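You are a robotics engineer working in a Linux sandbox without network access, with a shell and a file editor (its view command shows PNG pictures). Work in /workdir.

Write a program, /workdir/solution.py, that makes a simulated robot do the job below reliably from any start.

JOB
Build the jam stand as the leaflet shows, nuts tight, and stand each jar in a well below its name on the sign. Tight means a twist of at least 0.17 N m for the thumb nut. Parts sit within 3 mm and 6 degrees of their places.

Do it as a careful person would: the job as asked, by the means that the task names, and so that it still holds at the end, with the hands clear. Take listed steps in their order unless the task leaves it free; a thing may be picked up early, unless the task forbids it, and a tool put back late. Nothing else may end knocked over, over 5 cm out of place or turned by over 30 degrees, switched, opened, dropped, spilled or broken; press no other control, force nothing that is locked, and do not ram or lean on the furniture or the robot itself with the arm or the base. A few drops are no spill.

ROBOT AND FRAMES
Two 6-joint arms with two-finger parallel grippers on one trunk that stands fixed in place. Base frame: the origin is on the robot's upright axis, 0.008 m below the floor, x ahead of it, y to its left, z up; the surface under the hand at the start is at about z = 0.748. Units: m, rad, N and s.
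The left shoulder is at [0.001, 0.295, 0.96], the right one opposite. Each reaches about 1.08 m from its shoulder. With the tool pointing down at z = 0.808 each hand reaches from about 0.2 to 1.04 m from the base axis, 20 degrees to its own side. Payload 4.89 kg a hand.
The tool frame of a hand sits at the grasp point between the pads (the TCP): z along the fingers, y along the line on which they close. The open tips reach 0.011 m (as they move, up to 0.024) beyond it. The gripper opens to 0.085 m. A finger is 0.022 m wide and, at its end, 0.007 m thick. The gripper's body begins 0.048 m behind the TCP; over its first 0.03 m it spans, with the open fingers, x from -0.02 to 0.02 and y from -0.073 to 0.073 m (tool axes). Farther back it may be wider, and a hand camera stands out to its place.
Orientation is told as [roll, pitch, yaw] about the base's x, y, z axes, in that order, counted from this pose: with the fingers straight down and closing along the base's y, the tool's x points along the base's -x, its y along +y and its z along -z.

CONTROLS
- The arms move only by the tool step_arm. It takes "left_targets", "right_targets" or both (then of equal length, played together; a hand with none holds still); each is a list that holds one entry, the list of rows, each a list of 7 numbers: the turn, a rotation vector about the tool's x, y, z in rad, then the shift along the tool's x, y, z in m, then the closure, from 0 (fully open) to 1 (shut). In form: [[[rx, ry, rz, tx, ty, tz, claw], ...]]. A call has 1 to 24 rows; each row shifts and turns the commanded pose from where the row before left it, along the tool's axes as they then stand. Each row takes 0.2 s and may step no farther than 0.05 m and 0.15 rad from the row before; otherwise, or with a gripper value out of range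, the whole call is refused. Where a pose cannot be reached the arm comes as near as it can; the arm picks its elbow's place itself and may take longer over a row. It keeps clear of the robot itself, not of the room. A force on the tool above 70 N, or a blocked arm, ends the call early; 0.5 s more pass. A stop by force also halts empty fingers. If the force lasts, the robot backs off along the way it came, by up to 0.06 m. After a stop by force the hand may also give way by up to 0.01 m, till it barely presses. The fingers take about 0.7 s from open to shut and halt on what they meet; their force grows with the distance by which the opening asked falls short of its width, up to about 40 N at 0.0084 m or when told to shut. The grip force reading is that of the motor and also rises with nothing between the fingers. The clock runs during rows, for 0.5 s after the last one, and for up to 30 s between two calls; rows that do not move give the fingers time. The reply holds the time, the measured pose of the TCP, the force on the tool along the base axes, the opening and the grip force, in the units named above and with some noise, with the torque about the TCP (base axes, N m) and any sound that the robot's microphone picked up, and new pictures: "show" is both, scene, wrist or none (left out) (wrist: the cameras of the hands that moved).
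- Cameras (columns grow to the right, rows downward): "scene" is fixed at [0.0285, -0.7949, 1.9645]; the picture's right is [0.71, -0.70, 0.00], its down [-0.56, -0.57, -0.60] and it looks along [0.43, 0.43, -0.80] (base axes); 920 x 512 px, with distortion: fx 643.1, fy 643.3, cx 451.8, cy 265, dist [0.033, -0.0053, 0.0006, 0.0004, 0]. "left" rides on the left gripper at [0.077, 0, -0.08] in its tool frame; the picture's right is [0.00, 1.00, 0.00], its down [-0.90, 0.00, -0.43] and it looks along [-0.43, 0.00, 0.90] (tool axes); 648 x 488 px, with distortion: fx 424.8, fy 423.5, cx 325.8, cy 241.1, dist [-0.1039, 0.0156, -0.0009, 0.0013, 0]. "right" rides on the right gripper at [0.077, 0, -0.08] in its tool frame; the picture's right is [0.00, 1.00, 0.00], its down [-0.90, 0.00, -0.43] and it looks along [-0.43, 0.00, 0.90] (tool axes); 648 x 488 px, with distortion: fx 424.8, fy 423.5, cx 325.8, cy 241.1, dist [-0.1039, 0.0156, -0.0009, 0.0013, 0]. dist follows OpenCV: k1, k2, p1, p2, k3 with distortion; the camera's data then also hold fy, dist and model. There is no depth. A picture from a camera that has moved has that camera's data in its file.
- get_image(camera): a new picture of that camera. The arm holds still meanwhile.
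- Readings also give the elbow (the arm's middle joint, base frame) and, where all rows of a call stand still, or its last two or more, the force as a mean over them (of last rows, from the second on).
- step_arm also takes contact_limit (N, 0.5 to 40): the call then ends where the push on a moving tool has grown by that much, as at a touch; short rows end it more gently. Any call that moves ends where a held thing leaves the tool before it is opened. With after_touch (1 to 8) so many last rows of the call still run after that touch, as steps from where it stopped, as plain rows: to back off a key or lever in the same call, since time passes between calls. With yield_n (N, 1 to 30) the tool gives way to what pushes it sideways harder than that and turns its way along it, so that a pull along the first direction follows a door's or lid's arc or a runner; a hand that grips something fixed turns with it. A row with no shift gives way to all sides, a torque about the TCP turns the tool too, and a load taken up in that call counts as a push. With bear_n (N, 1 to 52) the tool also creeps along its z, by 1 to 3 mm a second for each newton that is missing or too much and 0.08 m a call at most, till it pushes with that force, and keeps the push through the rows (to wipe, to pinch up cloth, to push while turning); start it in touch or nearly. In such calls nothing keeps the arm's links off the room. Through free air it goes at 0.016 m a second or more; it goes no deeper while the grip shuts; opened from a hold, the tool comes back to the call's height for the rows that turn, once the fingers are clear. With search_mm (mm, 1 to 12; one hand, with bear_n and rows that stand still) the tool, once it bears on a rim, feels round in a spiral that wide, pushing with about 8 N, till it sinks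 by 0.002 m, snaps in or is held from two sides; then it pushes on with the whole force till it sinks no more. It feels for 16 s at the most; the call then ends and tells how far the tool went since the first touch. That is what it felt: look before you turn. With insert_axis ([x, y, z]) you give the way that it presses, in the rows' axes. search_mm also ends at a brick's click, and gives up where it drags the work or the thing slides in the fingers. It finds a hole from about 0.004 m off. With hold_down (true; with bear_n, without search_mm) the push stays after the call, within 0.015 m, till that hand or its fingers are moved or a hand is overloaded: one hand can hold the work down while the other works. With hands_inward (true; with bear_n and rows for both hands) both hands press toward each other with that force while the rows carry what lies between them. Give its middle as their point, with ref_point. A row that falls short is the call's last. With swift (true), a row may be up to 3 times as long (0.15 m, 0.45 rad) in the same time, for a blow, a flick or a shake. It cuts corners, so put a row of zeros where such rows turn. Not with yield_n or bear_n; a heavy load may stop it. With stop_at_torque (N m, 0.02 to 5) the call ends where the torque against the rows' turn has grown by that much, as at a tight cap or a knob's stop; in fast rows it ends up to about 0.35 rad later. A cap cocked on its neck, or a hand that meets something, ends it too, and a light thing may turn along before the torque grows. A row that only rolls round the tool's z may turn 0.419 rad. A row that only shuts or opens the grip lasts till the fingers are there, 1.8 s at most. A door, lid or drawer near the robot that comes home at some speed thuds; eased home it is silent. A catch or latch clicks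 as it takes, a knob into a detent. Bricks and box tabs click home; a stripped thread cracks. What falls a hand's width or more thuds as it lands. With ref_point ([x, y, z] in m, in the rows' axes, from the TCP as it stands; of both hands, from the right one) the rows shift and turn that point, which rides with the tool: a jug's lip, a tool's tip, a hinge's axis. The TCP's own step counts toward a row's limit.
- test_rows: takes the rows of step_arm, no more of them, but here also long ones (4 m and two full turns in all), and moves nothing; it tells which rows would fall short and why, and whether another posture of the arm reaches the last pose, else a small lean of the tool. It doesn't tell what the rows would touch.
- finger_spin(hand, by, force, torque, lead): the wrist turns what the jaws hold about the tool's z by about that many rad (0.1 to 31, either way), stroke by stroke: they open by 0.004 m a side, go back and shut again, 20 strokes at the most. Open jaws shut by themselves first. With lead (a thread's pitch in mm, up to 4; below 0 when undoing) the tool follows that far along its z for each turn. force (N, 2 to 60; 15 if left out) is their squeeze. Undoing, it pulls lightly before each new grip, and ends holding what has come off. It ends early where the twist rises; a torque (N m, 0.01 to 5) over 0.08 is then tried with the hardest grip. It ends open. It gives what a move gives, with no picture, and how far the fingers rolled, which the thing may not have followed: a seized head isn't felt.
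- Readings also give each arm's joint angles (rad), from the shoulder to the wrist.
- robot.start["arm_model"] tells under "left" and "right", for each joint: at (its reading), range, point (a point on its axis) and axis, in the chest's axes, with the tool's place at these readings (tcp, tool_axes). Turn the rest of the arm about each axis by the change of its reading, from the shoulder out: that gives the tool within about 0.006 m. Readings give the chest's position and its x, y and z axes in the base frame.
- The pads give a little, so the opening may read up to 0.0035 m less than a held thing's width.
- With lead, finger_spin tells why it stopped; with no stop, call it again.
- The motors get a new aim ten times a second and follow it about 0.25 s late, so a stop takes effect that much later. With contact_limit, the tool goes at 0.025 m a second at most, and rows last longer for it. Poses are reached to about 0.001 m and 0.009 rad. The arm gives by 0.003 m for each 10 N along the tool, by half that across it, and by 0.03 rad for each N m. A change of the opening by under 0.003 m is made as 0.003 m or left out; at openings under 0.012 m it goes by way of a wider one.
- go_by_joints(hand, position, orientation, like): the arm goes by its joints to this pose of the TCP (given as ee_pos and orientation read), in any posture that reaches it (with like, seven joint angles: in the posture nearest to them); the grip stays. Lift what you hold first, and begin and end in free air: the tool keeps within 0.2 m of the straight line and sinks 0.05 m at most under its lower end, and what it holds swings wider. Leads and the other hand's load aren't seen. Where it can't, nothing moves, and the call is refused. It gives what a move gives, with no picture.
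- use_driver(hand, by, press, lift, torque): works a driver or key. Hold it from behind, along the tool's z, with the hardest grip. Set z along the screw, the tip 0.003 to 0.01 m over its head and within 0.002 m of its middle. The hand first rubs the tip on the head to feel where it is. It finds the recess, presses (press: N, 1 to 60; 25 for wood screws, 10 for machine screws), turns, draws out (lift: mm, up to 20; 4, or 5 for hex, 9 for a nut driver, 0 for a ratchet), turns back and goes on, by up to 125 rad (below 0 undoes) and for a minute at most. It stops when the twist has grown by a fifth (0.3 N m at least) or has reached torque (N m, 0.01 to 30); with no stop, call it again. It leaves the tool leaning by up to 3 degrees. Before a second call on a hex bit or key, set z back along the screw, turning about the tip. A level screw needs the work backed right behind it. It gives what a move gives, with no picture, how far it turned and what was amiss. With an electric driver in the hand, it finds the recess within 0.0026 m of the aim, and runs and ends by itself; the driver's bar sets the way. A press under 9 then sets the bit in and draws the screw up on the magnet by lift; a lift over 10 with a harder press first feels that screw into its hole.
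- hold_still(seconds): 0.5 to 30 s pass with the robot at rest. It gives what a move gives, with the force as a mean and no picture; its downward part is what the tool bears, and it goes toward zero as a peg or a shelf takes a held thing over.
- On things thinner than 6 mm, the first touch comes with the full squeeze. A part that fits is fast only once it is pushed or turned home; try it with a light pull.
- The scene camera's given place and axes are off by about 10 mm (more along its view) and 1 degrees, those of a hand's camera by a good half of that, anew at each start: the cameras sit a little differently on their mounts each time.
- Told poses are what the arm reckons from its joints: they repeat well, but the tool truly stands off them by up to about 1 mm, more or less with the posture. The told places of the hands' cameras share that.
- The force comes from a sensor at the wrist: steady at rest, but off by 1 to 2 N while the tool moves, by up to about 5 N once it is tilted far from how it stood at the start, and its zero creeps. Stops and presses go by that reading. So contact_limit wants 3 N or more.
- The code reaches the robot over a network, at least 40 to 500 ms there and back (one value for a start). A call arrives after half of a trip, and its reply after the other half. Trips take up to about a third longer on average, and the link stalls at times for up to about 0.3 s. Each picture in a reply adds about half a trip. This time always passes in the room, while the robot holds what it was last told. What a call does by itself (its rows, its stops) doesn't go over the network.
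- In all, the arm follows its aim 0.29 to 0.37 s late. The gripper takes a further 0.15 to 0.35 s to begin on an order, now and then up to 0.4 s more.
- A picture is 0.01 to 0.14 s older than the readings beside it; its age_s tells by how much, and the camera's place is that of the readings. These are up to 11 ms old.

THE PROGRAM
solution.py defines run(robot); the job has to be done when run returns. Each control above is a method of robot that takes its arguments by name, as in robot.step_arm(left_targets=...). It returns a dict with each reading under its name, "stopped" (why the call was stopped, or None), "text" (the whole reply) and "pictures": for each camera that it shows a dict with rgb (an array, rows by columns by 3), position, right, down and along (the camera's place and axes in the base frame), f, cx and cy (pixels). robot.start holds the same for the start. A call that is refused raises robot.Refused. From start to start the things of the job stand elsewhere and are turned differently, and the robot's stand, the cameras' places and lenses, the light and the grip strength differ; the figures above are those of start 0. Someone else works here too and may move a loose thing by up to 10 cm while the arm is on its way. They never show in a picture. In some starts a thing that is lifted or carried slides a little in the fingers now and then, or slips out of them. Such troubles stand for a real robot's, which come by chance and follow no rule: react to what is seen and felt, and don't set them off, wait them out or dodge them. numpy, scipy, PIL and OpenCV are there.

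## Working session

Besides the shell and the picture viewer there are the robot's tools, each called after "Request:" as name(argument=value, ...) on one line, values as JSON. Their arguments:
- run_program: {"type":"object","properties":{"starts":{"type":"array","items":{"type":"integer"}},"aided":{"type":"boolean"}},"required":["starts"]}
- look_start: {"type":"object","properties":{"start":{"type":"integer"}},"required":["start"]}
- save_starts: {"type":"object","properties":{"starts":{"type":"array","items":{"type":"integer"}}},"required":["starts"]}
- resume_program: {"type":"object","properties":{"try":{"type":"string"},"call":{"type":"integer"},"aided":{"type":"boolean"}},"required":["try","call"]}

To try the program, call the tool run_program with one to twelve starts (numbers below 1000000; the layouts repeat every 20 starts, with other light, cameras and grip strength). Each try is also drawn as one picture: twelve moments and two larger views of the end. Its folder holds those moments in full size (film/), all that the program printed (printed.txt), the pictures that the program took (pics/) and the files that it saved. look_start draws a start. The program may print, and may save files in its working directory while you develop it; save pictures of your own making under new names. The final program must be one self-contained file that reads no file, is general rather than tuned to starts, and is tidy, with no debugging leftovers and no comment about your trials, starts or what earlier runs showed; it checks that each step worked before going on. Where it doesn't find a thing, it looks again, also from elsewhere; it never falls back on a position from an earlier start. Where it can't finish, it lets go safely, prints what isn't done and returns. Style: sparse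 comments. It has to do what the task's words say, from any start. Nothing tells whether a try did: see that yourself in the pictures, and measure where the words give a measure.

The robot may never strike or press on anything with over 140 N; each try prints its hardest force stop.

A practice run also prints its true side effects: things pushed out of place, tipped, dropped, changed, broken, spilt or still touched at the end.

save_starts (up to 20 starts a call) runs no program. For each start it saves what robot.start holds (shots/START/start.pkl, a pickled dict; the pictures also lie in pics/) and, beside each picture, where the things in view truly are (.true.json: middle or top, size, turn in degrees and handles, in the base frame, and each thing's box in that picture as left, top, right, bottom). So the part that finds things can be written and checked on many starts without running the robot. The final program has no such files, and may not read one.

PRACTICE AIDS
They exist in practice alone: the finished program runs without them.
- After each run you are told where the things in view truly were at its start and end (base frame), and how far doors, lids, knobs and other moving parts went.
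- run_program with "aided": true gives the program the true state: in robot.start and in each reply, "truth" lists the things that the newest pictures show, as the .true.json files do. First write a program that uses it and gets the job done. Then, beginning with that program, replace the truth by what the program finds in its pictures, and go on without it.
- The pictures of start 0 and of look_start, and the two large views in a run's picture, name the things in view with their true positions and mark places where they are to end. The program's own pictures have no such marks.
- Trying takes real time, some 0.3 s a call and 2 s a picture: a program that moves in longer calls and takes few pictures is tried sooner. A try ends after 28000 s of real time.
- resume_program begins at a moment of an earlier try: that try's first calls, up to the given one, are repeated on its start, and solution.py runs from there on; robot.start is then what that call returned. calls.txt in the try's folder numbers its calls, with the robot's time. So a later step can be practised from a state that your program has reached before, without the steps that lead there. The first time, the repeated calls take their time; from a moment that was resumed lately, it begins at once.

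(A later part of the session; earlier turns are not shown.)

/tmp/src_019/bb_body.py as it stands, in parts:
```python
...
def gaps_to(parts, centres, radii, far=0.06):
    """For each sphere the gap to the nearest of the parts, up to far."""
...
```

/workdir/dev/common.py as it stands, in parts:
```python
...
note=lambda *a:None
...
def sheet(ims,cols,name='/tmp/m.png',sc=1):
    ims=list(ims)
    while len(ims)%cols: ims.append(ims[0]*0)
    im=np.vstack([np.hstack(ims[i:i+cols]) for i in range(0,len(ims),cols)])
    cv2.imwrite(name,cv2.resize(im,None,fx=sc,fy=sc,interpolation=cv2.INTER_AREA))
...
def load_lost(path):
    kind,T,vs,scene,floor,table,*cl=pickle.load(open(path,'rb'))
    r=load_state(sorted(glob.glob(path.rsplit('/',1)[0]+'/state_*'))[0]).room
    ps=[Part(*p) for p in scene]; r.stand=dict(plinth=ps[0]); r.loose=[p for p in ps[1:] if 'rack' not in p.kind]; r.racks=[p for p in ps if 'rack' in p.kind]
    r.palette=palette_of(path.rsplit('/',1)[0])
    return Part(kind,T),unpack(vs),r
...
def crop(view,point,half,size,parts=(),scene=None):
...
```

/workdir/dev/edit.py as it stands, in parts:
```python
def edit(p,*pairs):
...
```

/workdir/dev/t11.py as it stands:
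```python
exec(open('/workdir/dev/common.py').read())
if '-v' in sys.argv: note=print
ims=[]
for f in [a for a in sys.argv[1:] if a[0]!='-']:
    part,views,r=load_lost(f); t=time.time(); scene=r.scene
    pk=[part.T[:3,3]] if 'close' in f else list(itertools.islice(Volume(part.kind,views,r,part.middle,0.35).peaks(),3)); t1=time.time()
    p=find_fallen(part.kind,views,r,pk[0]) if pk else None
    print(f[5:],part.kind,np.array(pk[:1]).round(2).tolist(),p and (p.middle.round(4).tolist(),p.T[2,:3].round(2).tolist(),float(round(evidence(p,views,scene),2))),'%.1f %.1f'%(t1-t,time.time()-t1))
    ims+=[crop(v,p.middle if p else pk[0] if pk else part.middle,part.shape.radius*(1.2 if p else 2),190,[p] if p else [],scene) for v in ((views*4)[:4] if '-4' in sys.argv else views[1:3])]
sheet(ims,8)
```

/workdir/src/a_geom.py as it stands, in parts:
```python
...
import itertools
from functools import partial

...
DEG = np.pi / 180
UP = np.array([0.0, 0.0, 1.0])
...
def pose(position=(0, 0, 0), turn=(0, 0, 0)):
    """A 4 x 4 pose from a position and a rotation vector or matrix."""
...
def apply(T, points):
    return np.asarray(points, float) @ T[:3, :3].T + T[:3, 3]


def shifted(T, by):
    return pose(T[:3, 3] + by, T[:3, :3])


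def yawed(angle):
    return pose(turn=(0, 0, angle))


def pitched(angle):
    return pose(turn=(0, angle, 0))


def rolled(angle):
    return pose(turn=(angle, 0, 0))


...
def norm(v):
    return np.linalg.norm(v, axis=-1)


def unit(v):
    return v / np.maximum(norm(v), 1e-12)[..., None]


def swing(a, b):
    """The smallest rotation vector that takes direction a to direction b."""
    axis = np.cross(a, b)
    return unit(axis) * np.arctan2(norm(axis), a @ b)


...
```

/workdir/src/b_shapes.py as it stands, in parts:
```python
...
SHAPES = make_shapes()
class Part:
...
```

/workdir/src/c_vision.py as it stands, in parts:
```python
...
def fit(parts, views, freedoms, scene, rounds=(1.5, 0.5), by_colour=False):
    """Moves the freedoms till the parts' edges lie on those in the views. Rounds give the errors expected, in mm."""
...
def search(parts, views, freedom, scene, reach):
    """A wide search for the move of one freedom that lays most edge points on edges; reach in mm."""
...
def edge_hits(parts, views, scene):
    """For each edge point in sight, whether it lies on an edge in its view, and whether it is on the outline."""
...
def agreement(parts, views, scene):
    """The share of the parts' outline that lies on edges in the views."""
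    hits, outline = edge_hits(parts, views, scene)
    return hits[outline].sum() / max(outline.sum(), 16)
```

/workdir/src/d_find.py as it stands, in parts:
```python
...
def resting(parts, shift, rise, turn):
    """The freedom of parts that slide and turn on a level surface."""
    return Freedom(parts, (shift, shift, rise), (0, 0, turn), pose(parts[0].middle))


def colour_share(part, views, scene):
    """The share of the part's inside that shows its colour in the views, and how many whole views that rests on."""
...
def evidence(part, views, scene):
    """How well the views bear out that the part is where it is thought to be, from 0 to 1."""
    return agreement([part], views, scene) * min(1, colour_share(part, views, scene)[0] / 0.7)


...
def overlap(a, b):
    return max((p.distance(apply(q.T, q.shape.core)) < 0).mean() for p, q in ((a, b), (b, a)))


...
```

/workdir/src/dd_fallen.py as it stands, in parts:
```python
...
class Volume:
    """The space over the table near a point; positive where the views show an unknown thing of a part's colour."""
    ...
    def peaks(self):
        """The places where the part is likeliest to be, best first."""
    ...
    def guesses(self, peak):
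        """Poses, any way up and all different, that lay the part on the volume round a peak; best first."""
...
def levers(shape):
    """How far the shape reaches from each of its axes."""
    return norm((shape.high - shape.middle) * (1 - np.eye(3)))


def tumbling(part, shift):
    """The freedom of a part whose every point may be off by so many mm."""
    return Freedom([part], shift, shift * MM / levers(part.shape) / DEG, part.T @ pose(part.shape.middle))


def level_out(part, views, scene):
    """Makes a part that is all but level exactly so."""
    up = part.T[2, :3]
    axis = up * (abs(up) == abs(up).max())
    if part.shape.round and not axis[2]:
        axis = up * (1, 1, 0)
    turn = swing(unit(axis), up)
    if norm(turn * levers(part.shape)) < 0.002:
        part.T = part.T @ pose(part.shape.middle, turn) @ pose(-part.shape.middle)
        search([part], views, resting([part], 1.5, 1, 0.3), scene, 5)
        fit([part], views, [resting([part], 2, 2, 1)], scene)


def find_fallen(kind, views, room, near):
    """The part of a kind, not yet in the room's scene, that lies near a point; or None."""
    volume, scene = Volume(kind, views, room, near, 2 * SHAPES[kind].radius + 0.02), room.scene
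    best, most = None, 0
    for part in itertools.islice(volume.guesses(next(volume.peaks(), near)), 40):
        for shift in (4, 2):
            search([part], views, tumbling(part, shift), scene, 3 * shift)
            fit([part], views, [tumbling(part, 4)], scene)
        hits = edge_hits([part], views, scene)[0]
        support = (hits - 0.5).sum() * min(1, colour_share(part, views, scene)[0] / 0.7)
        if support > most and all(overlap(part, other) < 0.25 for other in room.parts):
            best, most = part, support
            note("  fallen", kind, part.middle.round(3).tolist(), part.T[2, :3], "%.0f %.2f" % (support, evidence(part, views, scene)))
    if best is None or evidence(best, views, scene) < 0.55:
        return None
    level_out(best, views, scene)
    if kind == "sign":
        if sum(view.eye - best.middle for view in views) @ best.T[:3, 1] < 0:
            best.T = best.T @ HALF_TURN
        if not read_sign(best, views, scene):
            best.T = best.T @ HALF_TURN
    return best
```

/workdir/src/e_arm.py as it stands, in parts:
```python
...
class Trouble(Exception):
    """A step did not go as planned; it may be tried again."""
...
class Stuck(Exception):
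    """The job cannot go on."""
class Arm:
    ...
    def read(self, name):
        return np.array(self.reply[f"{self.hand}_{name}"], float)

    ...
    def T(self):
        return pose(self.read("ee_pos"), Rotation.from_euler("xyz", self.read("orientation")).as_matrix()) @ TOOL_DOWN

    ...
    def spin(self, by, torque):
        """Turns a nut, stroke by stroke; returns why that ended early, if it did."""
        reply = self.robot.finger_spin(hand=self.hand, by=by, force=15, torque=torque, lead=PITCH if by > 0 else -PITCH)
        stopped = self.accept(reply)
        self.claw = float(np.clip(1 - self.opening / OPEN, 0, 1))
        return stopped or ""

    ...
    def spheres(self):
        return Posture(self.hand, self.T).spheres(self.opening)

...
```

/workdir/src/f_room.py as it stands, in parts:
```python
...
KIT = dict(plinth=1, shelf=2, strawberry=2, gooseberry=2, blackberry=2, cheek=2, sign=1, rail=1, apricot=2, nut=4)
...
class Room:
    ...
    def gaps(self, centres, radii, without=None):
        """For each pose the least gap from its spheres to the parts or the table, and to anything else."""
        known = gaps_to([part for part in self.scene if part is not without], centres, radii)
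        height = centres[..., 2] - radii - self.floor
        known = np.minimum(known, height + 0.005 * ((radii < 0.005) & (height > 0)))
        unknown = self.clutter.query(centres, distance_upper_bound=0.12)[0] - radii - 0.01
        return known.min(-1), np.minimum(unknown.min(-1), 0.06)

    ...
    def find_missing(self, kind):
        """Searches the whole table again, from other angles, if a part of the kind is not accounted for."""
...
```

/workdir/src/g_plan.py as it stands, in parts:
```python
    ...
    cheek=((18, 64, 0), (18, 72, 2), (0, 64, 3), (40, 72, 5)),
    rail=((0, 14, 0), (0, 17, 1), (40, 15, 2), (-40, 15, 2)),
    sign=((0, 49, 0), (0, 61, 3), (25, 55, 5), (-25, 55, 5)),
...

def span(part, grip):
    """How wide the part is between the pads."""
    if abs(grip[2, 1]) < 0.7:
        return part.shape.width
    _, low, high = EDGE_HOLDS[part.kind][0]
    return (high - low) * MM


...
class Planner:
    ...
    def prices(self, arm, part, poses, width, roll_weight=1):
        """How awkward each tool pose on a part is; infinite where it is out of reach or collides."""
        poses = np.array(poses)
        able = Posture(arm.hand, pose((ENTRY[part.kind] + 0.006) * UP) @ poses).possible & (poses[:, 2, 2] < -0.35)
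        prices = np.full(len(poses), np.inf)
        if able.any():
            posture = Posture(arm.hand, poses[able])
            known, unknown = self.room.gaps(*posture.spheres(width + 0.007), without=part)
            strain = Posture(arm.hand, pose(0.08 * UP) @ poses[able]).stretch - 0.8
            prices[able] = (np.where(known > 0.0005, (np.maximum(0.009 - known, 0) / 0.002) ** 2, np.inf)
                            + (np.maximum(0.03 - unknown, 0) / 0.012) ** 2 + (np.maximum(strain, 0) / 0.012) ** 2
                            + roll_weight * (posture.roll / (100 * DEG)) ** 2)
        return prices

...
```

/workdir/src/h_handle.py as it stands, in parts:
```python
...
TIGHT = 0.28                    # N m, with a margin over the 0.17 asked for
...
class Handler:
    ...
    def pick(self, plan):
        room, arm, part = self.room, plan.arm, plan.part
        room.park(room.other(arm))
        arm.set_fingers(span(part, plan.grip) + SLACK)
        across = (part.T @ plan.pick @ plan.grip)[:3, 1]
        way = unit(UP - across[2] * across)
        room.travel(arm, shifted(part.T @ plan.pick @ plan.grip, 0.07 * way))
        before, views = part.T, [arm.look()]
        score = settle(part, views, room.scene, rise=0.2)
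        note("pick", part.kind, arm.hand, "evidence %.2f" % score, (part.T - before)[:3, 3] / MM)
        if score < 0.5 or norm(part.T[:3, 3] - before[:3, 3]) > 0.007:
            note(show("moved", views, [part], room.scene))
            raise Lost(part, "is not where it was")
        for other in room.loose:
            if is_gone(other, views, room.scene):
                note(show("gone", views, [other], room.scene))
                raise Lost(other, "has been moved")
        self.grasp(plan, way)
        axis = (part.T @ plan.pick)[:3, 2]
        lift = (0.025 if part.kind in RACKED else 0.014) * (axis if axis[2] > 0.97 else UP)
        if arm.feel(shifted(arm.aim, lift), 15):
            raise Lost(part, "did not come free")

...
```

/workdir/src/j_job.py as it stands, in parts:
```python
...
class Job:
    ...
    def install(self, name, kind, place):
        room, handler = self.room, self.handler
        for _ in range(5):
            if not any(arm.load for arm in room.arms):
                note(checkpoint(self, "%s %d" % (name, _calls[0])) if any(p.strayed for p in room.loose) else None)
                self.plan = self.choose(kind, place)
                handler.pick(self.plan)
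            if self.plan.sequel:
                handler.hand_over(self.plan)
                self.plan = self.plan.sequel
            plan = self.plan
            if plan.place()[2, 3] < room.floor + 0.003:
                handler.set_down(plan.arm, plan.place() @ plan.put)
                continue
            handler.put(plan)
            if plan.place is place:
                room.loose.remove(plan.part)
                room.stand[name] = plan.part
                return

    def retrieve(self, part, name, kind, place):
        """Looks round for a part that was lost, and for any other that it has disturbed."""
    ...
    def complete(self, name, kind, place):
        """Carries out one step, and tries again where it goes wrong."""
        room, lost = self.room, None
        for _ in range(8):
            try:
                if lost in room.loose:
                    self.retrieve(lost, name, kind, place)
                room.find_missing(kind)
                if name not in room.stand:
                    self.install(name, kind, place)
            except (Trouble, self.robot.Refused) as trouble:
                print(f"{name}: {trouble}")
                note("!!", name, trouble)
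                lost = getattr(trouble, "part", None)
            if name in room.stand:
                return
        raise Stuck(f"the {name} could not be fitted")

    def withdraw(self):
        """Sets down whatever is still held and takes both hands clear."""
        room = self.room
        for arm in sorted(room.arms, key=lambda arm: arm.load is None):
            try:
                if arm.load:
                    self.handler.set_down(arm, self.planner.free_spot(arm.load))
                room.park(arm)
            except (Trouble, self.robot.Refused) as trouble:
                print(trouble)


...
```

View /tmp/m.png

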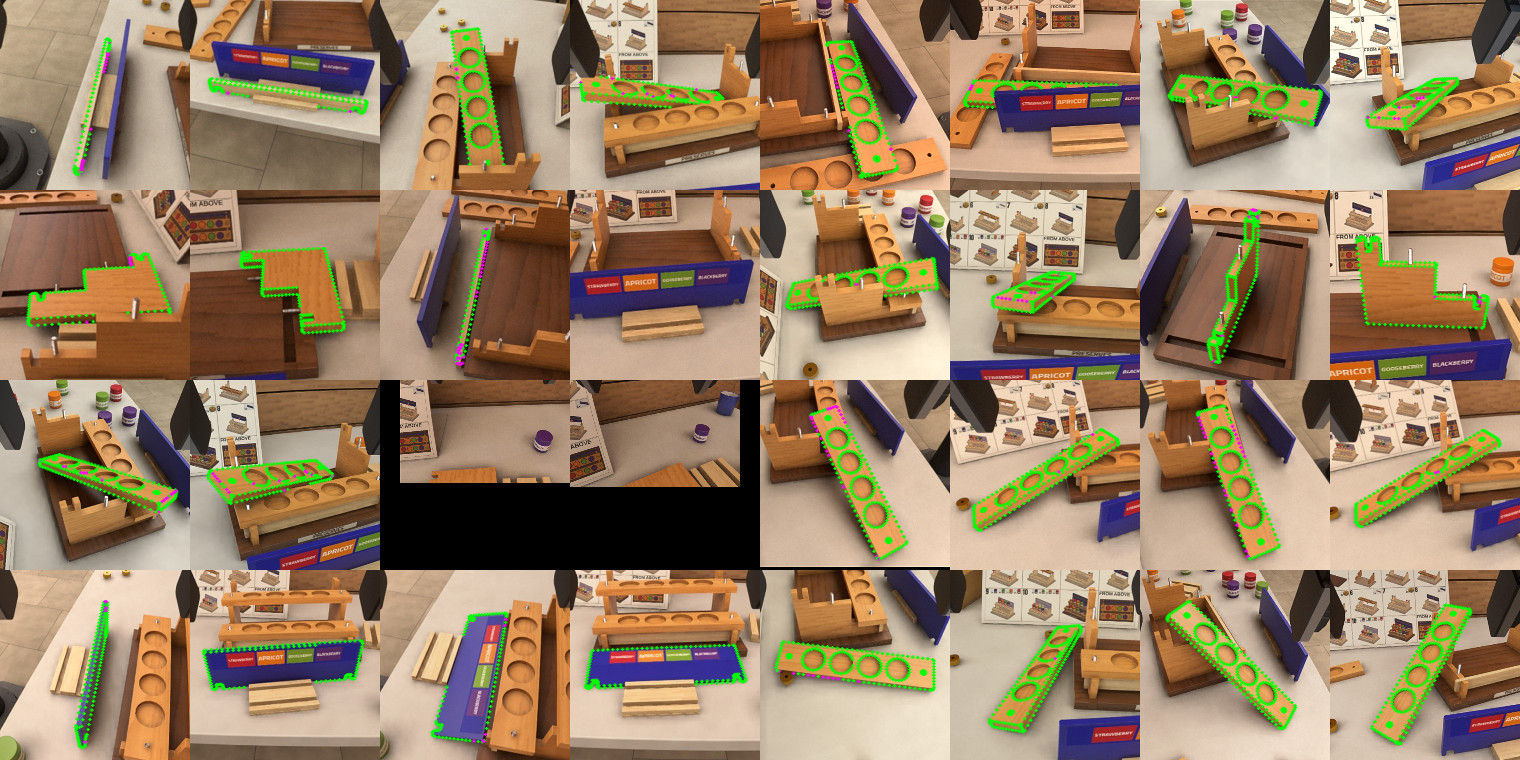

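```bash
cd /workdir && python - <<'E'
exec(open('dev/edit.py').read())
edit('src/dd_fallen.py',(('def find_fallen','    level_out(best'),'''def support(part, views, room):
    """Lays a part that may be any way up on the views, and weighs the edges that speak for and against it."""
    for shift in (4, 2):
        search([part], views, tumbling(part, shift), room.scene, 3 * shift)
        fit([part], views, [tumbling(part, 4)], room.scene)
    points = apply(part.T, part.shape.rims[:, :3])
    gap = min(gaps_to(room.scene, points, 0).min(), points[:, 2].min() - room.floor)
    if gap > 0.012 or points[:, 2].min() < room.floor - 0.003 or any(overlap(part, other) > 0.25 for other in room.parts):
        return 0
    return (edge_hits([part], views, room.scene)[0] - 0.5).sum() * min(1, colour_share(part, views, room.scene)[0] / 0.6)


def lookalikes(part):
    """The part turned over and slid along, as its pictures may easily be misread."""
    middle, turns = part.shape.middle, [rolled(i * np.pi / 2) for i in range(4)] + [pitched(np.pi)]
    return [Part(part.kind, part.T @ pose(middle + (shift, 0, 0)) @ turn @ pose(-middle), strayed=True)
            for turn in turns for shift in part.shape.radius * np.array([-0.06, 0, 0.06])]


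def find_fallen(kind, views, room, near):
    """The part of a kind, not yet in the room's scene, that lies near a point; or None."""
    volume, scene = Volume(kind, views, room, near, 2 * SHAPES[kind].radius + 0.03), room.scene
    weigh = partial(support, views=views, room=room)
    best = max(itertools.islice(volume.guesses(next(volume.peaks(), near)), 30), key=weigh)
    best = max(lookalikes(best), key=weigh)
    if weigh(best) <= 0 or evidence(best, views, scene) < 0.55:
        return None
'''))
edit('src/j_job.py',(('''        room, lost = self.room, None''','''    def withdraw'''),'''        room, lost, troubles = self.room, None, Counter()
        while name not in room.stand:
            if max(troubles.values(), default=0) == 4:
                raise Stuck(f"the {name} could not be fitted")
            try:
                if lost in room.loose:
                    self.retrieve(lost, name, kind, place)
                room.find_missing(kind)
                self.install(name, kind, place)
            except (Trouble, self.robot.Refused) as trouble:
                print(f"{name}: {trouble}")
                note("!!", name, trouble)
                lost = getattr(trouble, "part", None)
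                troubles[str(trouble) if isinstance(trouble, Trouble) else "refused"] += 1

'''),
('''        for _ in range(5):
            if not any''','''        for _ in range(6):
            if name in room.stand:
                return
            if not any'''),
('''                room.stand[name] = plan.part
                return
''','''                room.stand[name] = plan.part
        raise Trouble(f"the {kind} takes too many moves")
'''))
edit('src/a_geom.py',('from functools','from collections import Counter\nfrom functools'))
E
time python dev/t11.py runs/020_start{40/lost_146,49/lost_373,49/lost_71,51/lost_358,48/lost_277}.pkl runs/019_*/lost_*.pkl 2>&1 | grep -v "start7/lost_2[678]"; grep -a "^49[0-3] " runs/020_start48/trace.txt | cut -c1-250
```

```text
020_start40/lost_146.pkl rail [[0.47, -0.16, 0.76]] ([0.4737, -0.0666, 0.7548], [-0.0, 0.0, 1.0], 0.85) 1.2 6.2
020_start49/lost_373.pkl rail [[0.75, -0.05, 0.75]] None 1.3 5.8
020_start49/lost_71.pkl cheek [[0.93, -0.14, 0.77]] ([0.8996, -0.1218, 0.757], [-0.0, -1.0, -0.0], 0.87) 1.3 6.9
020_start51/lost_358.pkl sign [[0.58, -0.14, 0.75]] ([0.596, -0.1388, 0.7451], [-0.0, 0.97, 0.26], 0.96) 1.3 6.9
020_start48/lost_277.pkl shelf [[0.75, 0.19, 0.81]] ([0.7095, 0.2301, 0.8198], [-0.27, -0.27, 0.92], 0.99) 1.3 7.5
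019_start1/lost_143.pkl rail [[0.74, -0.17, 0.81]] ([0.7411, -0.171, 0.8084], [-0.0, 0.0, 1.0], 0.96) 1.1 5.4
019_start1/lost_236.pkl shelf [[0.8, 0.06, 0.75]] ([0.7942, 0.0558, 0.7571], [-0.0, -0.0, 1.0], 1.0) 1.1 5.7
019_start1/lost_502.pkl nut [] None 1.1 0.0
019_start1/lost_561.pkl nut [] None 0.7 0.0
019_start1/lost_649.pkl nut [] None 0.7 0.0
019_start3/lost_530.pkl strawberry [[0.58, -0.46, 0.77]] ([0.5847, -0.4636, 0.7594], [-0.0, 0.0, 1.0], 0.88) 0.9 2.8
019_start4/lost_764.pkl gooseberry [[0.95, -0.25, 0.78]] ([0.9504, -0.2517, 0.7651], [-0.0, -0.0, 1.0], 0.99) 1.1 2.7
019_start5/lost_375.pkl nut [[0.94, 0.28, 0.75]] ([0.9386, 0.2815, 0.7468], [-0.0, 0.0, 1.0], 0.96) 1.2 2.8
019_start6/lost_522.pkl strawberry [[0.58, -0.34, 0.78]] ([0.5782, -0.342, 0.7698], [-0.0, -0.0, 1.0], 0.98) 0.9 2.7
019_start7/lost_256.pkl rail [[0.53, 0.02, 0.76]] ([0.531, -0.0649, 0.759], [-0.0, 1.0, 0.0], 0.99) 1.0 6.3
490 step_arm left 1100.7 {'left_targets': 11} [0.7253, 0.2388, 0.9486] [-0.36, 0.667, -0.816] [0.5, 1.4, -1.6] [-0.14, 0.2, 0.13] 0.0664 
491 step_arm left 1103.4 {'left_targets': 10} [0.6992, 0.2343, 1.1124] [0.0, 0.305, -0.348] [1.0, 0.2, -1.2] [-0.03, 0.2, 0.01] 0.0664 
492 step_arm left 1105.1 {'left_targets': 2} [0.6992, 0.2343, 1.1124] [0.0, 0.305, -0.348] [0.8, 0.0, -1.3] [-0.01, 0.17, 0.0] 0.0853 
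real	2m5.189s
user	3m13.170s
sys	0m0.813s
```

```bash
cd /workdir && grep -a "^48[5-9] " runs/020_start48/trace.txt | cut -c1-330; cat > /tmp/d2.py <<'E'
exec(open('/workdir/dev/common.py').read())
part,views,r=load_lost('runs/020_start49/lost_373.pkl')
p=Part('rail',pose((0.744,-0.001,r.floor))@yawed(91*DEG))
print(support(p,views,r),p.middle.round(4).tolist(),p.T[2],agreement([p],views,r.scene),colour_share(p,views,r.scene),edge_hits([p],views,r.scene).mean(1))
sheet([crop(v,p.middle,0.16,380,[p],r.scene) for v in views],4)
E
python /tmp/d2.py
```

```text
485 step_arm left 1089.3 {'left_targets': 2} [0.5907, 0.1474, 1.1394] [0.0, -0.166, 1.485] [0.8, -0.5, -1.1] [0.07, 0.13, 0.01] 0.0664 
486 step_arm left 1094.8 {'left_targets': 24} [0.7292, 0.2449, 0.9015] [-0.36, 0.668, -0.817] [0.5, 1.7, -1.6] [-0.17, 0.2, 0.15] 0.0664 
488 step_arm left 1096.4 {'left_targets': 2} [0.726, 0.2396, 0.8831] [-0.36, 0.667, -0.817] [0.2, 1.4, -0.6] [-0.17, 0.09, 0.13] 0.0664 
489 step_arm left 1097.8 {'left_targets': 16, 'contact_limit': 6} [0.7252, 0.2389, 0.8789] [-0.358, 0.667, -0.817] [0.2, 1.0, -1.1] [-0.1, 0.14, 0.11] 0.0664 stopped in row 4 (left hand): the force on the tool changed by as much as was asked; the commanded pose now lies on the row's line, as far along as the tool got
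0 [0.745, -0.0016, 0.7413] [ 0.   -0.01  1.    0.73] 0.7357142857142858 (np.float64(0.651903753191027), 3.0083333333333333) [0.76 0.82]
```

View /tmp/m.png

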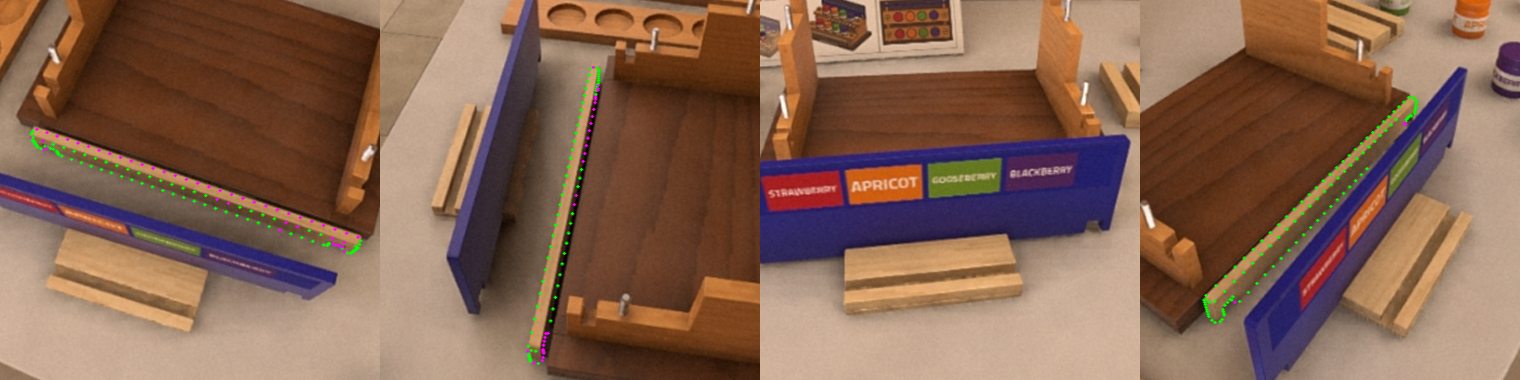

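```bash
cd /workdir && python - <<'E'
exec(open('dev/edit.py').read())
edit('src/dd_fallen.py',('room.floor - 0.003 or','room.floor - 0.006 or'),
(('def level_out','def support'),'''def level_out(part, views, room):
    """Makes a part that is all but level exactly so, and one that is all but on the table rest on it."""
    up = part.T[2, :3]
    axis = up * (abs(up) == abs(up).max())
    if part.shape.round and not axis[2]:
        axis = up * (1, 1, 0)
    turn = swing(unit(axis), up)
    if norm(turn * levers(part.shape)) < 0.002:
        part.T = part.T @ pose(part.shape.middle, turn) @ pose(-part.shape.middle)
        height = min(apply(part.T, corners)[:, 2].min() for corners in part.shape.hulls) - room.floor
        rise = 0.3 if height < 0.003 else 2
        part.T = shifted(part.T, -height * UP * (height < 0.003))
        search([part], views, resting([part], 1.5, rise / 2, 0.3), room.scene, 5)
        fit([part], views, [resting([part], 2, rise, 1)], room.scene)


'''),
('''    if weigh(best) <= 0 or evidence(best, views, scene) < 0.55:
        return None
    level_out(best, views, scene)
''','''    weight = weigh(best)
    level_out(best, views, room)
    if weight <= 0 or evidence(best, views, scene) < 0.55:
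        return None
'''))
edit('src/g_plan.py',
('''            known, unknown = self.room.gaps(*posture.spheres(width + 0.007), without=part)
''','''            centres, radii = posture.spheres(width + 0.007)
            if part.strayed:
                centres = np.hstack([centres + back * way_out(poses[able])[:, None] for back in (0, 0.02, 0.04, 0.06)])
                radii = np.tile(radii, 4)
            known, unknown = self.room.gaps(centres, radii, without=part)
'''),
('''def span(part, grip):''','''def way_out(poses):
    """The steepest direction along the pads, in which they come to a part."""
    across = poses[..., :3, 1]
    return unit(UP - across[..., 2:] * across)


def span(part, grip):'''),
('(40, 15, 2), (-40, 15, 2)),','(40, 15, 2), (-40, 15, 2), (0, 21.5, 45)),'))
edit('src/h_handle.py',('''        across = (part.T @ plan.pick @ plan.grip)[:3, 1]
        way = unit(UP - across[2] * across)
''','''        way = way_out(part.T @ plan.pick @ plan.grip)
'''))
E
time python dev/t11.py runs/020_start{40/lost_146,49/lost_373}.pkl
cat >> dev/drops.py <<'E'
if QUICK_NUTS:
    def _screw(self, arm, goal):
        arm.load = None; arm.spin(9, TIGHT); return True
    Handler.screw = _screw
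    _seated = Room.seated
    def _seat(self, part, place, views):
        if part.kind != "nut": return _seated(self, part, place, views)
        part.T = shifted(place, 0.005 * UP); return True
    Room.seated = _seat
_complete = Job.complete
def _go_on(self, name, kind, place):
    try: _complete(self, name, kind, place)
    except Stuck:
        if not SHAPES[kind].round: raise
        r = self.room; note("GIVEN UP", name)
        for p in [p for p in r.loose if p.kind == kind and p.strayed]: r.loose.remove(p); r.racks.append(p)
        KIT[kind] = sum(p.kind == kind for p in r.parts)
Job.complete = _go_on
_print = print
def print(*a, **k):
    if "file" in k or not ": " in str(a[0]) or "Error" in str(a[0]): _print(*a, **k)
E
(echo; echo 'MAX_DROPS = 2; QUICK_NUTS = 1; DROP = dict(nut=0.7, **dict.fromkeys(JAMS, 0.6)); SKIP = ()'; cat dev/drops.py) > /tmp/x_round.py; python build.py extra=/tmp/x_round.py; du -sh runs; df -h /workdir | tail -1
```

```text
020_start40/lost_146.pkl rail [[0.47, -0.16, 0.76]] ([0.4737, -0.0666, 0.7548], [-0.0, 0.0, 1.0], 0.85) 1.2 6.6
020_start49/lost_373.pkl rail [[0.75, -0.05, 0.75]] ([0.7446, -0.0011, 0.7439], [-0.0, -0.0, 1.0], 0.75) 1.2 6.5
2242 lines
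3.3G	runs
/dev/vda        252G  4.7G   77G   6% /
real	0m16.067s
user	0m26.285s
sys	0m0.244s
```

Request:
run_program(starts=[53,57,58,59,41,47,52,60])

```text
start 53: the program ran to its end; ended at 3710 s after 1376 calls; force stops 0; side effects: none; picture: runs/021_start53/film.png
truly, at the start (base frame, m): stand plinth middle [0.701, -0.023, 0.746], turned -91.0 degrees; stepped cheek middle [0.706, -0.299, 0.809], turned -77.0 degrees; stepped cheek middle [0.694, -0.246, 0.809], turned -77.0 degrees; cross rail middle [0.489, -0.09, 0.754], turned -86.0 degrees; jam sign middle [0.529, -0.087, 0.784], turned -86.0 degrees; jar shelf middle [0.599, 0.203, 0.743], turned 6.0 degrees; jar shelf middle [0.608, 0.295, 0.743], turned 0.0 degrees; gooseberry jar middle [0.448, -0.277, 0.76], turned -96.0 degrees; apricot jar middle [0.439, -0.191, 0.76], turned 173.0 degrees; strawberry jar middle [0.508, -0.367, 0.76], turned 87.0 degrees; blackberry jar middle [0.612, -0.41, 0.76], turned -8.0 degrees; blackberry jar middle [0.589, -0.523, 0.76], turned -169.0 degrees; strawberry jar middle [0.719, -0.512, 0.76], turned 84.0 degrees; apricot jar middle [0.686, -0.373, 0.76], turned -1.0 degrees; gooseberry jar middle [0.852, -0.384, 0.76], turned -30.0 degrees; thumb nut middle [0.633, 0.437, 0.744], turned 96.0 degrees
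truly, at the end (base frame, m): stand plinth middle [0.701, -0.024, 0.746], turned -91.0 degrees; stepped cheek middle [0.699, -0.153, 0.812], turned -91.0 degrees; stepped cheek middle [0.704, 0.106, 0.812], turned -91.0 degrees; cross rail middle [0.625, -0.022, 0.78], turned -91.0 degrees; jam sign middle [0.778, -0.025, 0.895], turned -91.0 degrees; jar shelf middle [0.647, -0.023, 0.801], turned -91.0 degrees; jar shelf middle [0.723, -0.023, 0.851], turned -91.0 degrees; gooseberry jar middle [0.722, -0.051, 0.874], turned -168.0 degrees; apricot jar middle [0.723, 0.003, 0.874], turned -162.0 degrees; strawberry jar middle [0.724, 0.058, 0.874], turned 51.0 degrees; blackberry jar middle [0.721, -0.104, 0.874], turned 65.0 degrees; blackberry jar middle [0.49, 0.08, 0.76], turned -135.0 degrees; strawberry jar middle [0.648, 0.058, 0.824], turned -162.0 degrees; apricot jar middle [0.647, 0.005, 0.824], turned 38.0 degrees; gooseberry jar middle [0.647, -0.049, 0.824], turned -98.0 degrees; thumb nut middle [0.652, -0.114, 0.808], turned -153.0 degrees

start 57: the program ran to its end; ended at 3552 s after 1455 calls; force stops 3, the hardest at 100 N; side effects: none; picture: runs/021_start57/film.png
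truly, at the start (base frame, m): stand plinth middle [0.702, 0.089, 0.759], turned -91.0 degrees; stepped cheek middle [0.765, -0.2, 0.821], turned -73.0 degrees; stepped cheek middle [0.75, -0.148, 0.821], turned -73.0 degrees; cross rail middle [0.502, 0.032, 0.767], turned -88.0 degrees; jam sign middle [0.542, 0.034, 0.796], turned -88.0 degrees; jar shelf middle [0.612, 0.299, 0.756], turned 1.0 degrees; jar shelf middle [0.51, 0.521, 0.756], turned 100.0 degrees; gooseberry jar middle [0.43, 0.015, 0.773], turned 163.0 degrees; apricot jar middle [0.707, -0.283, 0.773], turned -13.0 degrees; strawberry jar middle [0.486, -0.309, 0.773], turned -52.0 degrees; blackberry jar middle [0.432, -0.225, 0.773], turned -173.0 degrees; blackberry jar middle [0.49, -0.39, 0.773], turned 59.0 degrees; strawberry jar middle [0.558, -0.259, 0.773], turned 170.0 degrees; apricot jar middle [0.615, -0.365, 0.773], turned 97.0 degrees; gooseberry jar middle [0.839, -0.381, 0.773], turned 174.0 degrees; thumb nut middle [0.647, 0.466, 0.757], turned 78.0 degrees
truly, at the end (base frame, m): stand plinth middle [0.7, 0.093, 0.759], turned -92.0 degrees; stepped cheek middle [0.696, -0.036, 0.824], turned -92.0 degrees; stepped cheek middle [0.706, 0.223, 0.824], turned -92.0 degrees; cross rail middle [0.625, 0.096, 0.793], turned -92.0 degrees; jam sign middle [0.777, 0.09, 0.907], turned -92.0 degrees; jar shelf middle [0.723, 0.093, 0.864], turned 88.0 degrees; jar shelf middle [0.646, 0.097, 0.814], turned -92.0 degrees; gooseberry jar middle [0.723, 0.067, 0.887], turned 176.0 degrees; apricot jar middle [0.725, 0.12, 0.887], turned -33.0 degrees; strawberry jar middle [0.649, 0.177, 0.837], turned -9.0 degrees; blackberry jar middle [0.72, 0.012, 0.887], turned -146.0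 degrees; blackberry jar middle [0.437, -0.002, 0.77], turned 96.0 degrees; strawberry jar middle [0.726, 0.174, 0.887], turned 161.0 degrees; apricot jar middle [0.646, 0.124, 0.837], turned 130.0 degrees; gooseberry jar middle [0.663, 0.06, 0.841], turned -132.0 degrees; thumb nut middle [0.651, 0.225, 0.835], turned 48.0 degrees

start 58: the program ran to its end; ended at 2565 s after 1111 calls; force stops 0; side effects: none; picture: runs/021_start58/film.png
truly, at the start (base frame, m): stand plinth middle [0.815, 0.078, 0.745], turned -95.0 degrees; stepped cheek middle [0.845, -0.193, 0.808], turned -85.0 degrees; stepped cheek middle [0.84, -0.139, 0.808], turned -85.0 degrees; cross rail middle [0.605, 0.081, 0.753], turned -90.0 degrees; jam sign middle [0.645, 0.081, 0.783], turned -90.0 degrees; jar shelf middle [0.737, 0.296, 0.742], turned 3.0 degrees; jar shelf middle [0.851, 0.544, 0.742], turned -93.0 degrees; gooseberry jar middle [0.719, -0.402, 0.759], turned -99.0 degrees; apricot jar middle [0.633, -0.264, 0.759], turned -177.0 degrees; strawberry jar middle [0.645, -0.351, 0.759], turned -79.0 degrees; blackberry jar middle [0.631, -0.146, 0.759], turned -12.0 degrees; blackberry jar middle [1.06, -0.225, 0.759], turned -66.0 degrees; strawberry jar middle [0.736, -0.251, 0.759], turned 99.0 degrees; apricot jar middle [0.906, -0.263, 0.759], turned -157.0 degrees; gooseberry jar middle [0.85, -0.362, 0.759], turned 16.0 degrees; thumb nut middle [0.667, 0.512, 0.743], turned 165.0 degrees
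truly, at the end (base frame, m): stand plinth middle [0.815, 0.078, 0.745], turned -95.0 degrees; stepped cheek middle [0.804, -0.051, 0.811], turned -95.0 degrees; stepped cheek middle [0.826, 0.208, 0.811], turned -95.0 degrees; cross rail middle [0.739, 0.084, 0.779], turned -95.0 degrees; jam sign middle [0.891, 0.072, 0.894], turned -95.0 degrees; jar shelf middle [0.761, 0.083, 0.8], turned -95.0 degrees; jar shelf middle [0.836, 0.076, 0.85], turned 85.0 degrees; gooseberry jar middle [0.758, 0.056, 0.823], turned -41.0 degrees; apricot jar middle [0.762, 0.11, 0.823], turned -154.0 degrees; strawberry jar middle [0.768, 0.163, 0.823], turned -41.0 degrees; blackberry jar middle [0.83, -0.004, 0.873], turned 11.0 degrees; blackberry jar middle [0.754, 0.003, 0.823], turned -72.0 degrees; strawberry jar middle [0.843, 0.157, 0.873], turned 81.0 degrees; apricot jar middle [0.622, -0.109, 0.757], turned -63.0 degrees; gooseberry jar middle [0.835, 0.049, 0.873], turned 123.0 degrees; thumb nut middle [0.846, 0.206, 0.87], turned -110.0 degrees

start 59: the program ran to its end; ended at 2956 s after 1198 calls; force stops 0; side effects: none; picture: runs/021_start59/film.png
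truly, at the start (base frame, m): stand plinth middle [0.704, -0.09, 0.753], turned -106.0 degrees; stepped cheek middle [0.632, -0.36, 0.816], turned -102.0 degrees; stepped cheek middle [0.644, -0.307, 0.816], turned -102.0 degrees; cross rail middle [0.492, -0.041, 0.761], turned -103.0 degrees; jam sign middle [0.531, -0.05, 0.791], turned -103.0 degrees; jar shelf middle [0.682, 0.134, 0.75], turned -7.0 degrees; jar shelf middle [0.714, 0.238, 0.75], turned -8.0 degrees; gooseberry jar middle [0.515, -0.472, 0.767], turned 79.0 degrees; apricot jar middle [0.597, -0.567, 0.767], turned -92.0 degrees; strawberry jar middle [0.447, -0.428, 0.767], turned -99.0 degrees; blackberry jar middle [0.467, -0.266, 0.767], turned -47.0 degrees; blackberry jar middle [0.655, -0.49, 0.767], turned -12.0 degrees; strawberry jar middle [0.486, -0.351, 0.767], turned -56.0 degrees; apricot jar middle [0.839, -0.511, 0.767], turned -116.0 degrees; gooseberry jar middle [0.827, -0.373, 0.767], turned 6.0 degrees; thumb nut middle [0.771, 0.379, 0.751], turned 99.0 degrees
truly, at the end (base frame, m): stand plinth middle [0.704, -0.09, 0.753], turned -106.0 degrees; stepped cheek middle [0.668, -0.215, 0.819], turned -106.0 degrees; stepped cheek middle [0.741, 0.034, 0.819], turned -106.0 degrees; cross rail middle [0.632, -0.069, 0.787], turned -106.0 degrees; jam sign middle [0.777, -0.112, 0.902], turned -106.0 degrees; jar shelf middle [0.725, -0.097, 0.858], turned 74.0 degrees; jar shelf middle [0.652, -0.076, 0.808], turned -106.0 degrees; gooseberry jar middle [0.585, 0.156, 0.767], turned 115.0 degrees; apricot jar middle [0.597, -0.567, 0.767], turned -92.0 degrees; strawberry jar middle [0.675, 0.002, 0.831], turned -150.0 degrees; blackberry jar middle [0.645, -0.102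, 0.835], turned -136.0 degrees; blackberry jar middle [0.632, -0.155, 0.835], turned 57.0 degrees; strawberry jar middle [0.747, -0.019, 0.881], turned 142.0 degrees; apricot jar middle [0.733, -0.071, 0.881], turned 17.0 degrees; gooseberry jar middle [0.718, -0.122, 0.881], turned 70.0 degrees; thumb nut middle [0.716, -0.064, 0.776], turned -124.0 degrees

start 41: the program ran to its end; ended at 2887 s after 1208 calls; force stops 0; side effects: none; picture: runs/021_start41/film.png
truly, at the start (base frame, m): stand plinth middle [0.822, -0.193, 0.747], turned -105.0 degrees; stepped cheek middle [0.792, -0.49, 0.809], turned -84.0 degrees; stepped cheek middle [0.786, -0.437, 0.809], turned -84.0 degrees; cross rail middle [0.597, -0.135, 0.755], turned -108.0 degrees; jam sign middle [0.635, -0.147, 0.784], turned -108.0 degrees; jar shelf middle [0.794, 0.058, 0.744], turned -8.0 degrees; jar shelf middle [0.806, 0.143, 0.744], turned -6.0 degrees; gooseberry jar middle [0.564, -0.405, 0.761], turned -100.0 degrees; apricot jar middle [0.575, -0.615, 0.761], turned 117.0 degrees; strawberry jar middle [0.554, -0.533, 0.761], turned 30.0 degrees; blackberry jar middle [0.638, -0.339, 0.761], turned -10.0 degrees; blackberry jar middle [0.644, -0.452, 0.761], turned -79.0 degrees; strawberry jar middle [0.734, -0.695, 0.761], turned 51.0 degrees; apricot jar middle [0.732, -0.608, 0.761], turned -6.0 degrees; gooseberry jar middle [0.967, -0.585, 0.761], turned 41.0 degrees; thumb nut middle [0.607, 0.082, 0.745], turned -130.0 degrees
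truly, at the end (base frame, m): stand plinth middle [0.822, -0.193, 0.747], turned -105.0 degrees; stepped cheek middle [0.788, -0.318, 0.812], turned -105.0 degrees; stepped cheek middle [0.857, -0.067, 0.812], turned -105.0 degrees; cross rail middle [0.749, -0.173, 0.781], turned -105.0 degrees; jam sign middle [0.896, -0.213, 0.895], turned -105.0 degrees; jar shelf middle [0.77, -0.178, 0.802], turned 75.0 degrees; jar shelf middle [0.843, -0.198, 0.852], turned 75.0 degrees; gooseberry jar middle [0.836, -0.224, 0.875], turned -146.0 degrees; apricot jar middle [0.777, -0.152, 0.825], turned -165.0 degrees; strawberry jar middle [0.863, -0.118, 0.875], turned 72.0 degrees; blackberry jar middle [0.822, -0.277, 0.875], turned 60.0 degrees; blackberry jar middle [0.749, -0.257, 0.825], turned -104.0 degrees; strawberry jar middle [0.791, -0.101, 0.825], turned 126.0 degrees; apricot jar middle [0.85, -0.172, 0.875], turned 78.0 degrees; gooseberry jar middle [0.763, -0.205, 0.825], turned 107.0 degrees; thumb nut middle [0.756, 0.013, 0.745], turned 84.0 degrees

start 47: the program ran to its end; ended at 3066 s after 1356 calls; force stops 0; side effects: none; picture: runs/021_start47/film.png
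truly, at the start (base frame, m): stand plinth middle [0.745, -0.078, 0.752], turned -99.0 degrees; stepped cheek middle [0.804, -0.354, 0.815], turned -96.0 degrees; stepped cheek middle [0.81, -0.301, 0.815], turned -96.0 degrees; cross rail middle [0.52, -0.066, 0.76], turned -91.0 degrees; jam sign middle [0.56, -0.067, 0.79], turned -91.0 degrees; jar shelf middle [0.729, 0.151, 0.749], turned -4.0 degrees; jar shelf middle [0.643, 0.241, 0.749], turned -2.0 degrees; gooseberry jar middle [0.535, -0.297, 0.766], turned -29.0 degrees; apricot jar middle [0.448, -0.313, 0.766], turned -170.0 degrees; strawberry jar middle [0.504, -0.422, 0.766], turned -137.0 degrees; blackberry jar middle [0.854, -0.482, 0.766], turned -128.0 degrees; blackberry jar middle [0.455, -0.17, 0.766], turned 143.0 degrees; strawberry jar middle [0.667, -0.571, 0.766], turned -129.0 degrees; apricot jar middle [0.664, -0.31, 0.766], turned -121.0 degrees; gooseberry jar middle [0.612, -0.399, 0.766], turned 139.0 degrees; thumb nut middle [0.57, 0.354, 0.75], turned 0.0 degrees
truly, at the end (base frame, m): stand plinth middle [0.745, -0.078, 0.752], turned -99.0 degrees; stepped cheek middle [0.725, -0.206, 0.818], turned -99.0 degrees; stepped cheek middle [0.764, 0.05, 0.818], turned -99.0 degrees; cross rail middle [0.669, -0.066, 0.786], turned -99.0 degrees; jam sign middle [0.82, -0.09, 0.901], turned -99.0 degrees; jar shelf middle [0.69, -0.07, 0.807], turned -98.0 degrees; jar shelf middle [0.766, -0.082, 0.857], turned -99.0 degrees; gooseberry jar middle [0.762, -0.108, 0.88], turned 9.0 degrees; apricot jar middle [0.77, -0.054, 0.88], turned -144.0 degrees; strawberry jar middle [0.777, -0.001, 0.88], turned -57.0 degrees; blackberry jar middle [0.678, -0.149, 0.83], turned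 -66.0 degrees; blackberry jar middle [0.754, -0.162, 0.88], turned 130.0 degrees; strawberry jar middle [0.702, 0.011, 0.83], turned -47.0 degrees; apricot jar middle [0.695, -0.042, 0.83], turned -146.0 degrees; gooseberry jar middle [0.687, -0.097, 0.83], turned -77.0 degrees; thumb nut middle [0.671, -0.198, 0.827], turned 151.0 degrees

start 52: the program ran to its end; ended at 2787 s after 1011 calls; force stops 0; side effects: none; picture: runs/021_start52/film.png
truly, at the start (base frame, m): stand plinth middle [0.836, 0.087, 0.756], turned -85.0 degrees; stepped cheek middle [0.816, -0.222, 0.818], turned -74.0 degrees; stepped cheek middle [0.801, -0.17, 0.818], turned -74.0 degrees; cross rail middle [0.617, 0.106, 0.764], turned -95.0 degrees; jam sign middle [0.657, 0.103, 0.793], turned -95.0 degrees; jar shelf middle [0.786, 0.316, 0.753], turned -5.0 degrees; jar shelf middle [0.752, 0.425, 0.753], turned 1.0 degrees; gooseberry jar middle [0.663, -0.129, 0.77], turned 26.0 degrees; apricot jar middle [0.642, -0.371, 0.77], turned 51.0 degrees; strawberry jar middle [0.726, -0.34, 0.77], turned -71.0 degrees; blackberry jar middle [0.653, -0.246, 0.77], turned 178.0 degrees; blackberry jar middle [0.828, -0.308, 0.77], turned 15.0 degrees; strawberry jar middle [0.583, -0.272, 0.77], turned -85.0 degrees; apricot jar middle [0.902, -0.379, 0.77], turned -149.0 degrees; gooseberry jar middle [0.99, -0.129, 0.77], turned -28.0 degrees; thumb nut middle [0.773, 0.584, 0.754], turned -61.0 degrees
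truly, at the end (base frame, m): stand plinth middle [0.836, 0.087, 0.756], turned -85.0 degrees; stepped cheek middle [0.848, -0.043, 0.821], turned -84.0 degrees; stepped cheek middle [0.823, 0.216, 0.821], turned -84.0 degrees; cross rail middle [0.76, 0.079, 0.79], turned -85.0 degrees; jam sign middle [0.911, 0.095, 0.904], turned -85.0 degrees; jar shelf middle [0.781, 0.081, 0.811], turned -85.0 degrees; jar shelf middle [0.857, 0.088, 0.861], turned -85.0 degrees; gooseberry jar middle [0.784, 0.055, 0.834], turned 29.0 degrees; apricot jar middle [0.78, 0.108, 0.834], turned 127.0 degrees; strawberry jar middle [0.773, 0.161, 0.834], turned 74.0 degrees; blackberry jar middle [0.789, 0.001, 0.834], turned 169.0 degrees; blackberry jar middle [0.864, 0.008, 0.884], turned 147.0 degrees; strawberry jar middle [0.849, 0.169, 0.884], turned -79.0 degrees; apricot jar middle [0.854, 0.115, 0.884], turned -84.0 degrees; gooseberry jar middle [0.859, 0.061, 0.884], turned -24.0 degrees; thumb nut middle [0.712, -0.057, 0.758], turned -171.0 degrees

start 60: the program ran to its end; ended at 676 s after 267 calls; force stops 0; side effects: none; picture: runs/021_start60/film.png
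truly, at the start (base frame, m): stand plinth middle [0.731, -0.108, 0.755], turned -80.0 degrees; stepped cheek middle [0.74, -0.422, 0.817], turned -123.0 degrees; stepped cheek middle [0.77, -0.377, 0.817], turned -123.0 degrees; cross rail middle [0.474, -0.068, 0.763], turned -91.0 degrees; jam sign middle [0.514, -0.068, 0.792], turned -91.0 degrees; jar shelf middle [0.702, 0.13, 0.752], turned -3.0 degrees; jar shelf middle [0.76, 0.363, 0.752], turned 106.0 degrees; gooseberry jar middle [0.479, -0.32, 0.769], turned 98.0 degrees; apricot jar middle [0.517, -0.57, 0.769], turned 154.0 degrees; strawberry jar middle [0.5, -0.399, 0.769], turned -168.0 degrees; blackberry jar middle [0.575, -0.343, 0.769], turned 24.0 degrees; blackberry jar middle [0.622, -0.581, 0.769], turned -113.0 degrees; strawberry jar middle [0.579, -0.421, 0.769], turned -55.0 degrees; apricot jar middle [0.858, -0.535, 0.769], turned 174.0 degrees; gooseberry jar middle [0.728, -0.569, 0.769], turned 174.0 degrees; thumb nut middle [0.505, 0.402, 0.753], turned 73.0 degrees
truly, at the end (base frame, m): stand plinth middle [0.731, -0.108, 0.755], turned -80.0 degrees; stepped cheek middle [0.754, -0.235, 0.82], turned -80.0 degrees; stepped cheek middle [0.708, 0.021, 0.82], turned -80.0 degrees; cross rail middle [0.474, -0.068, 0.763], turned -91.0 degrees; jam sign middle [0.514, -0.068, 0.792], turned -91.0 degrees; jar shelf middle [0.702, 0.13, 0.752], turned -3.0 degrees; jar shelf middle [0.76, 0.363, 0.752], turned 106.0 degrees; gooseberry jar middle [0.479, -0.32, 0.769], turned 98.0 degrees; apricot jar middle [0.517, -0.57, 0.769], turned 154.0 degrees; strawberry jar middle [0.5, -0.399, 0.769], turned -168.0 degrees; blackberry jar middle [0.575, -0.343, 0.769], turned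 24.0 degrees; blackberry jar middle [0.622, -0.581, 0.769], turned -113.0 degrees; strawberry jar middle [0.579, -0.421, 0.769], turned -55.0 degrees; apricot jar middle [0.858, -0.535, 0.769], turned 174.0 degrees; gooseberry jar middle [0.728, -0.569, 0.769], turned 174.0 degrees; thumb nut middle [0.505, 0.402, 0.753], turned 73.0 degrees
```

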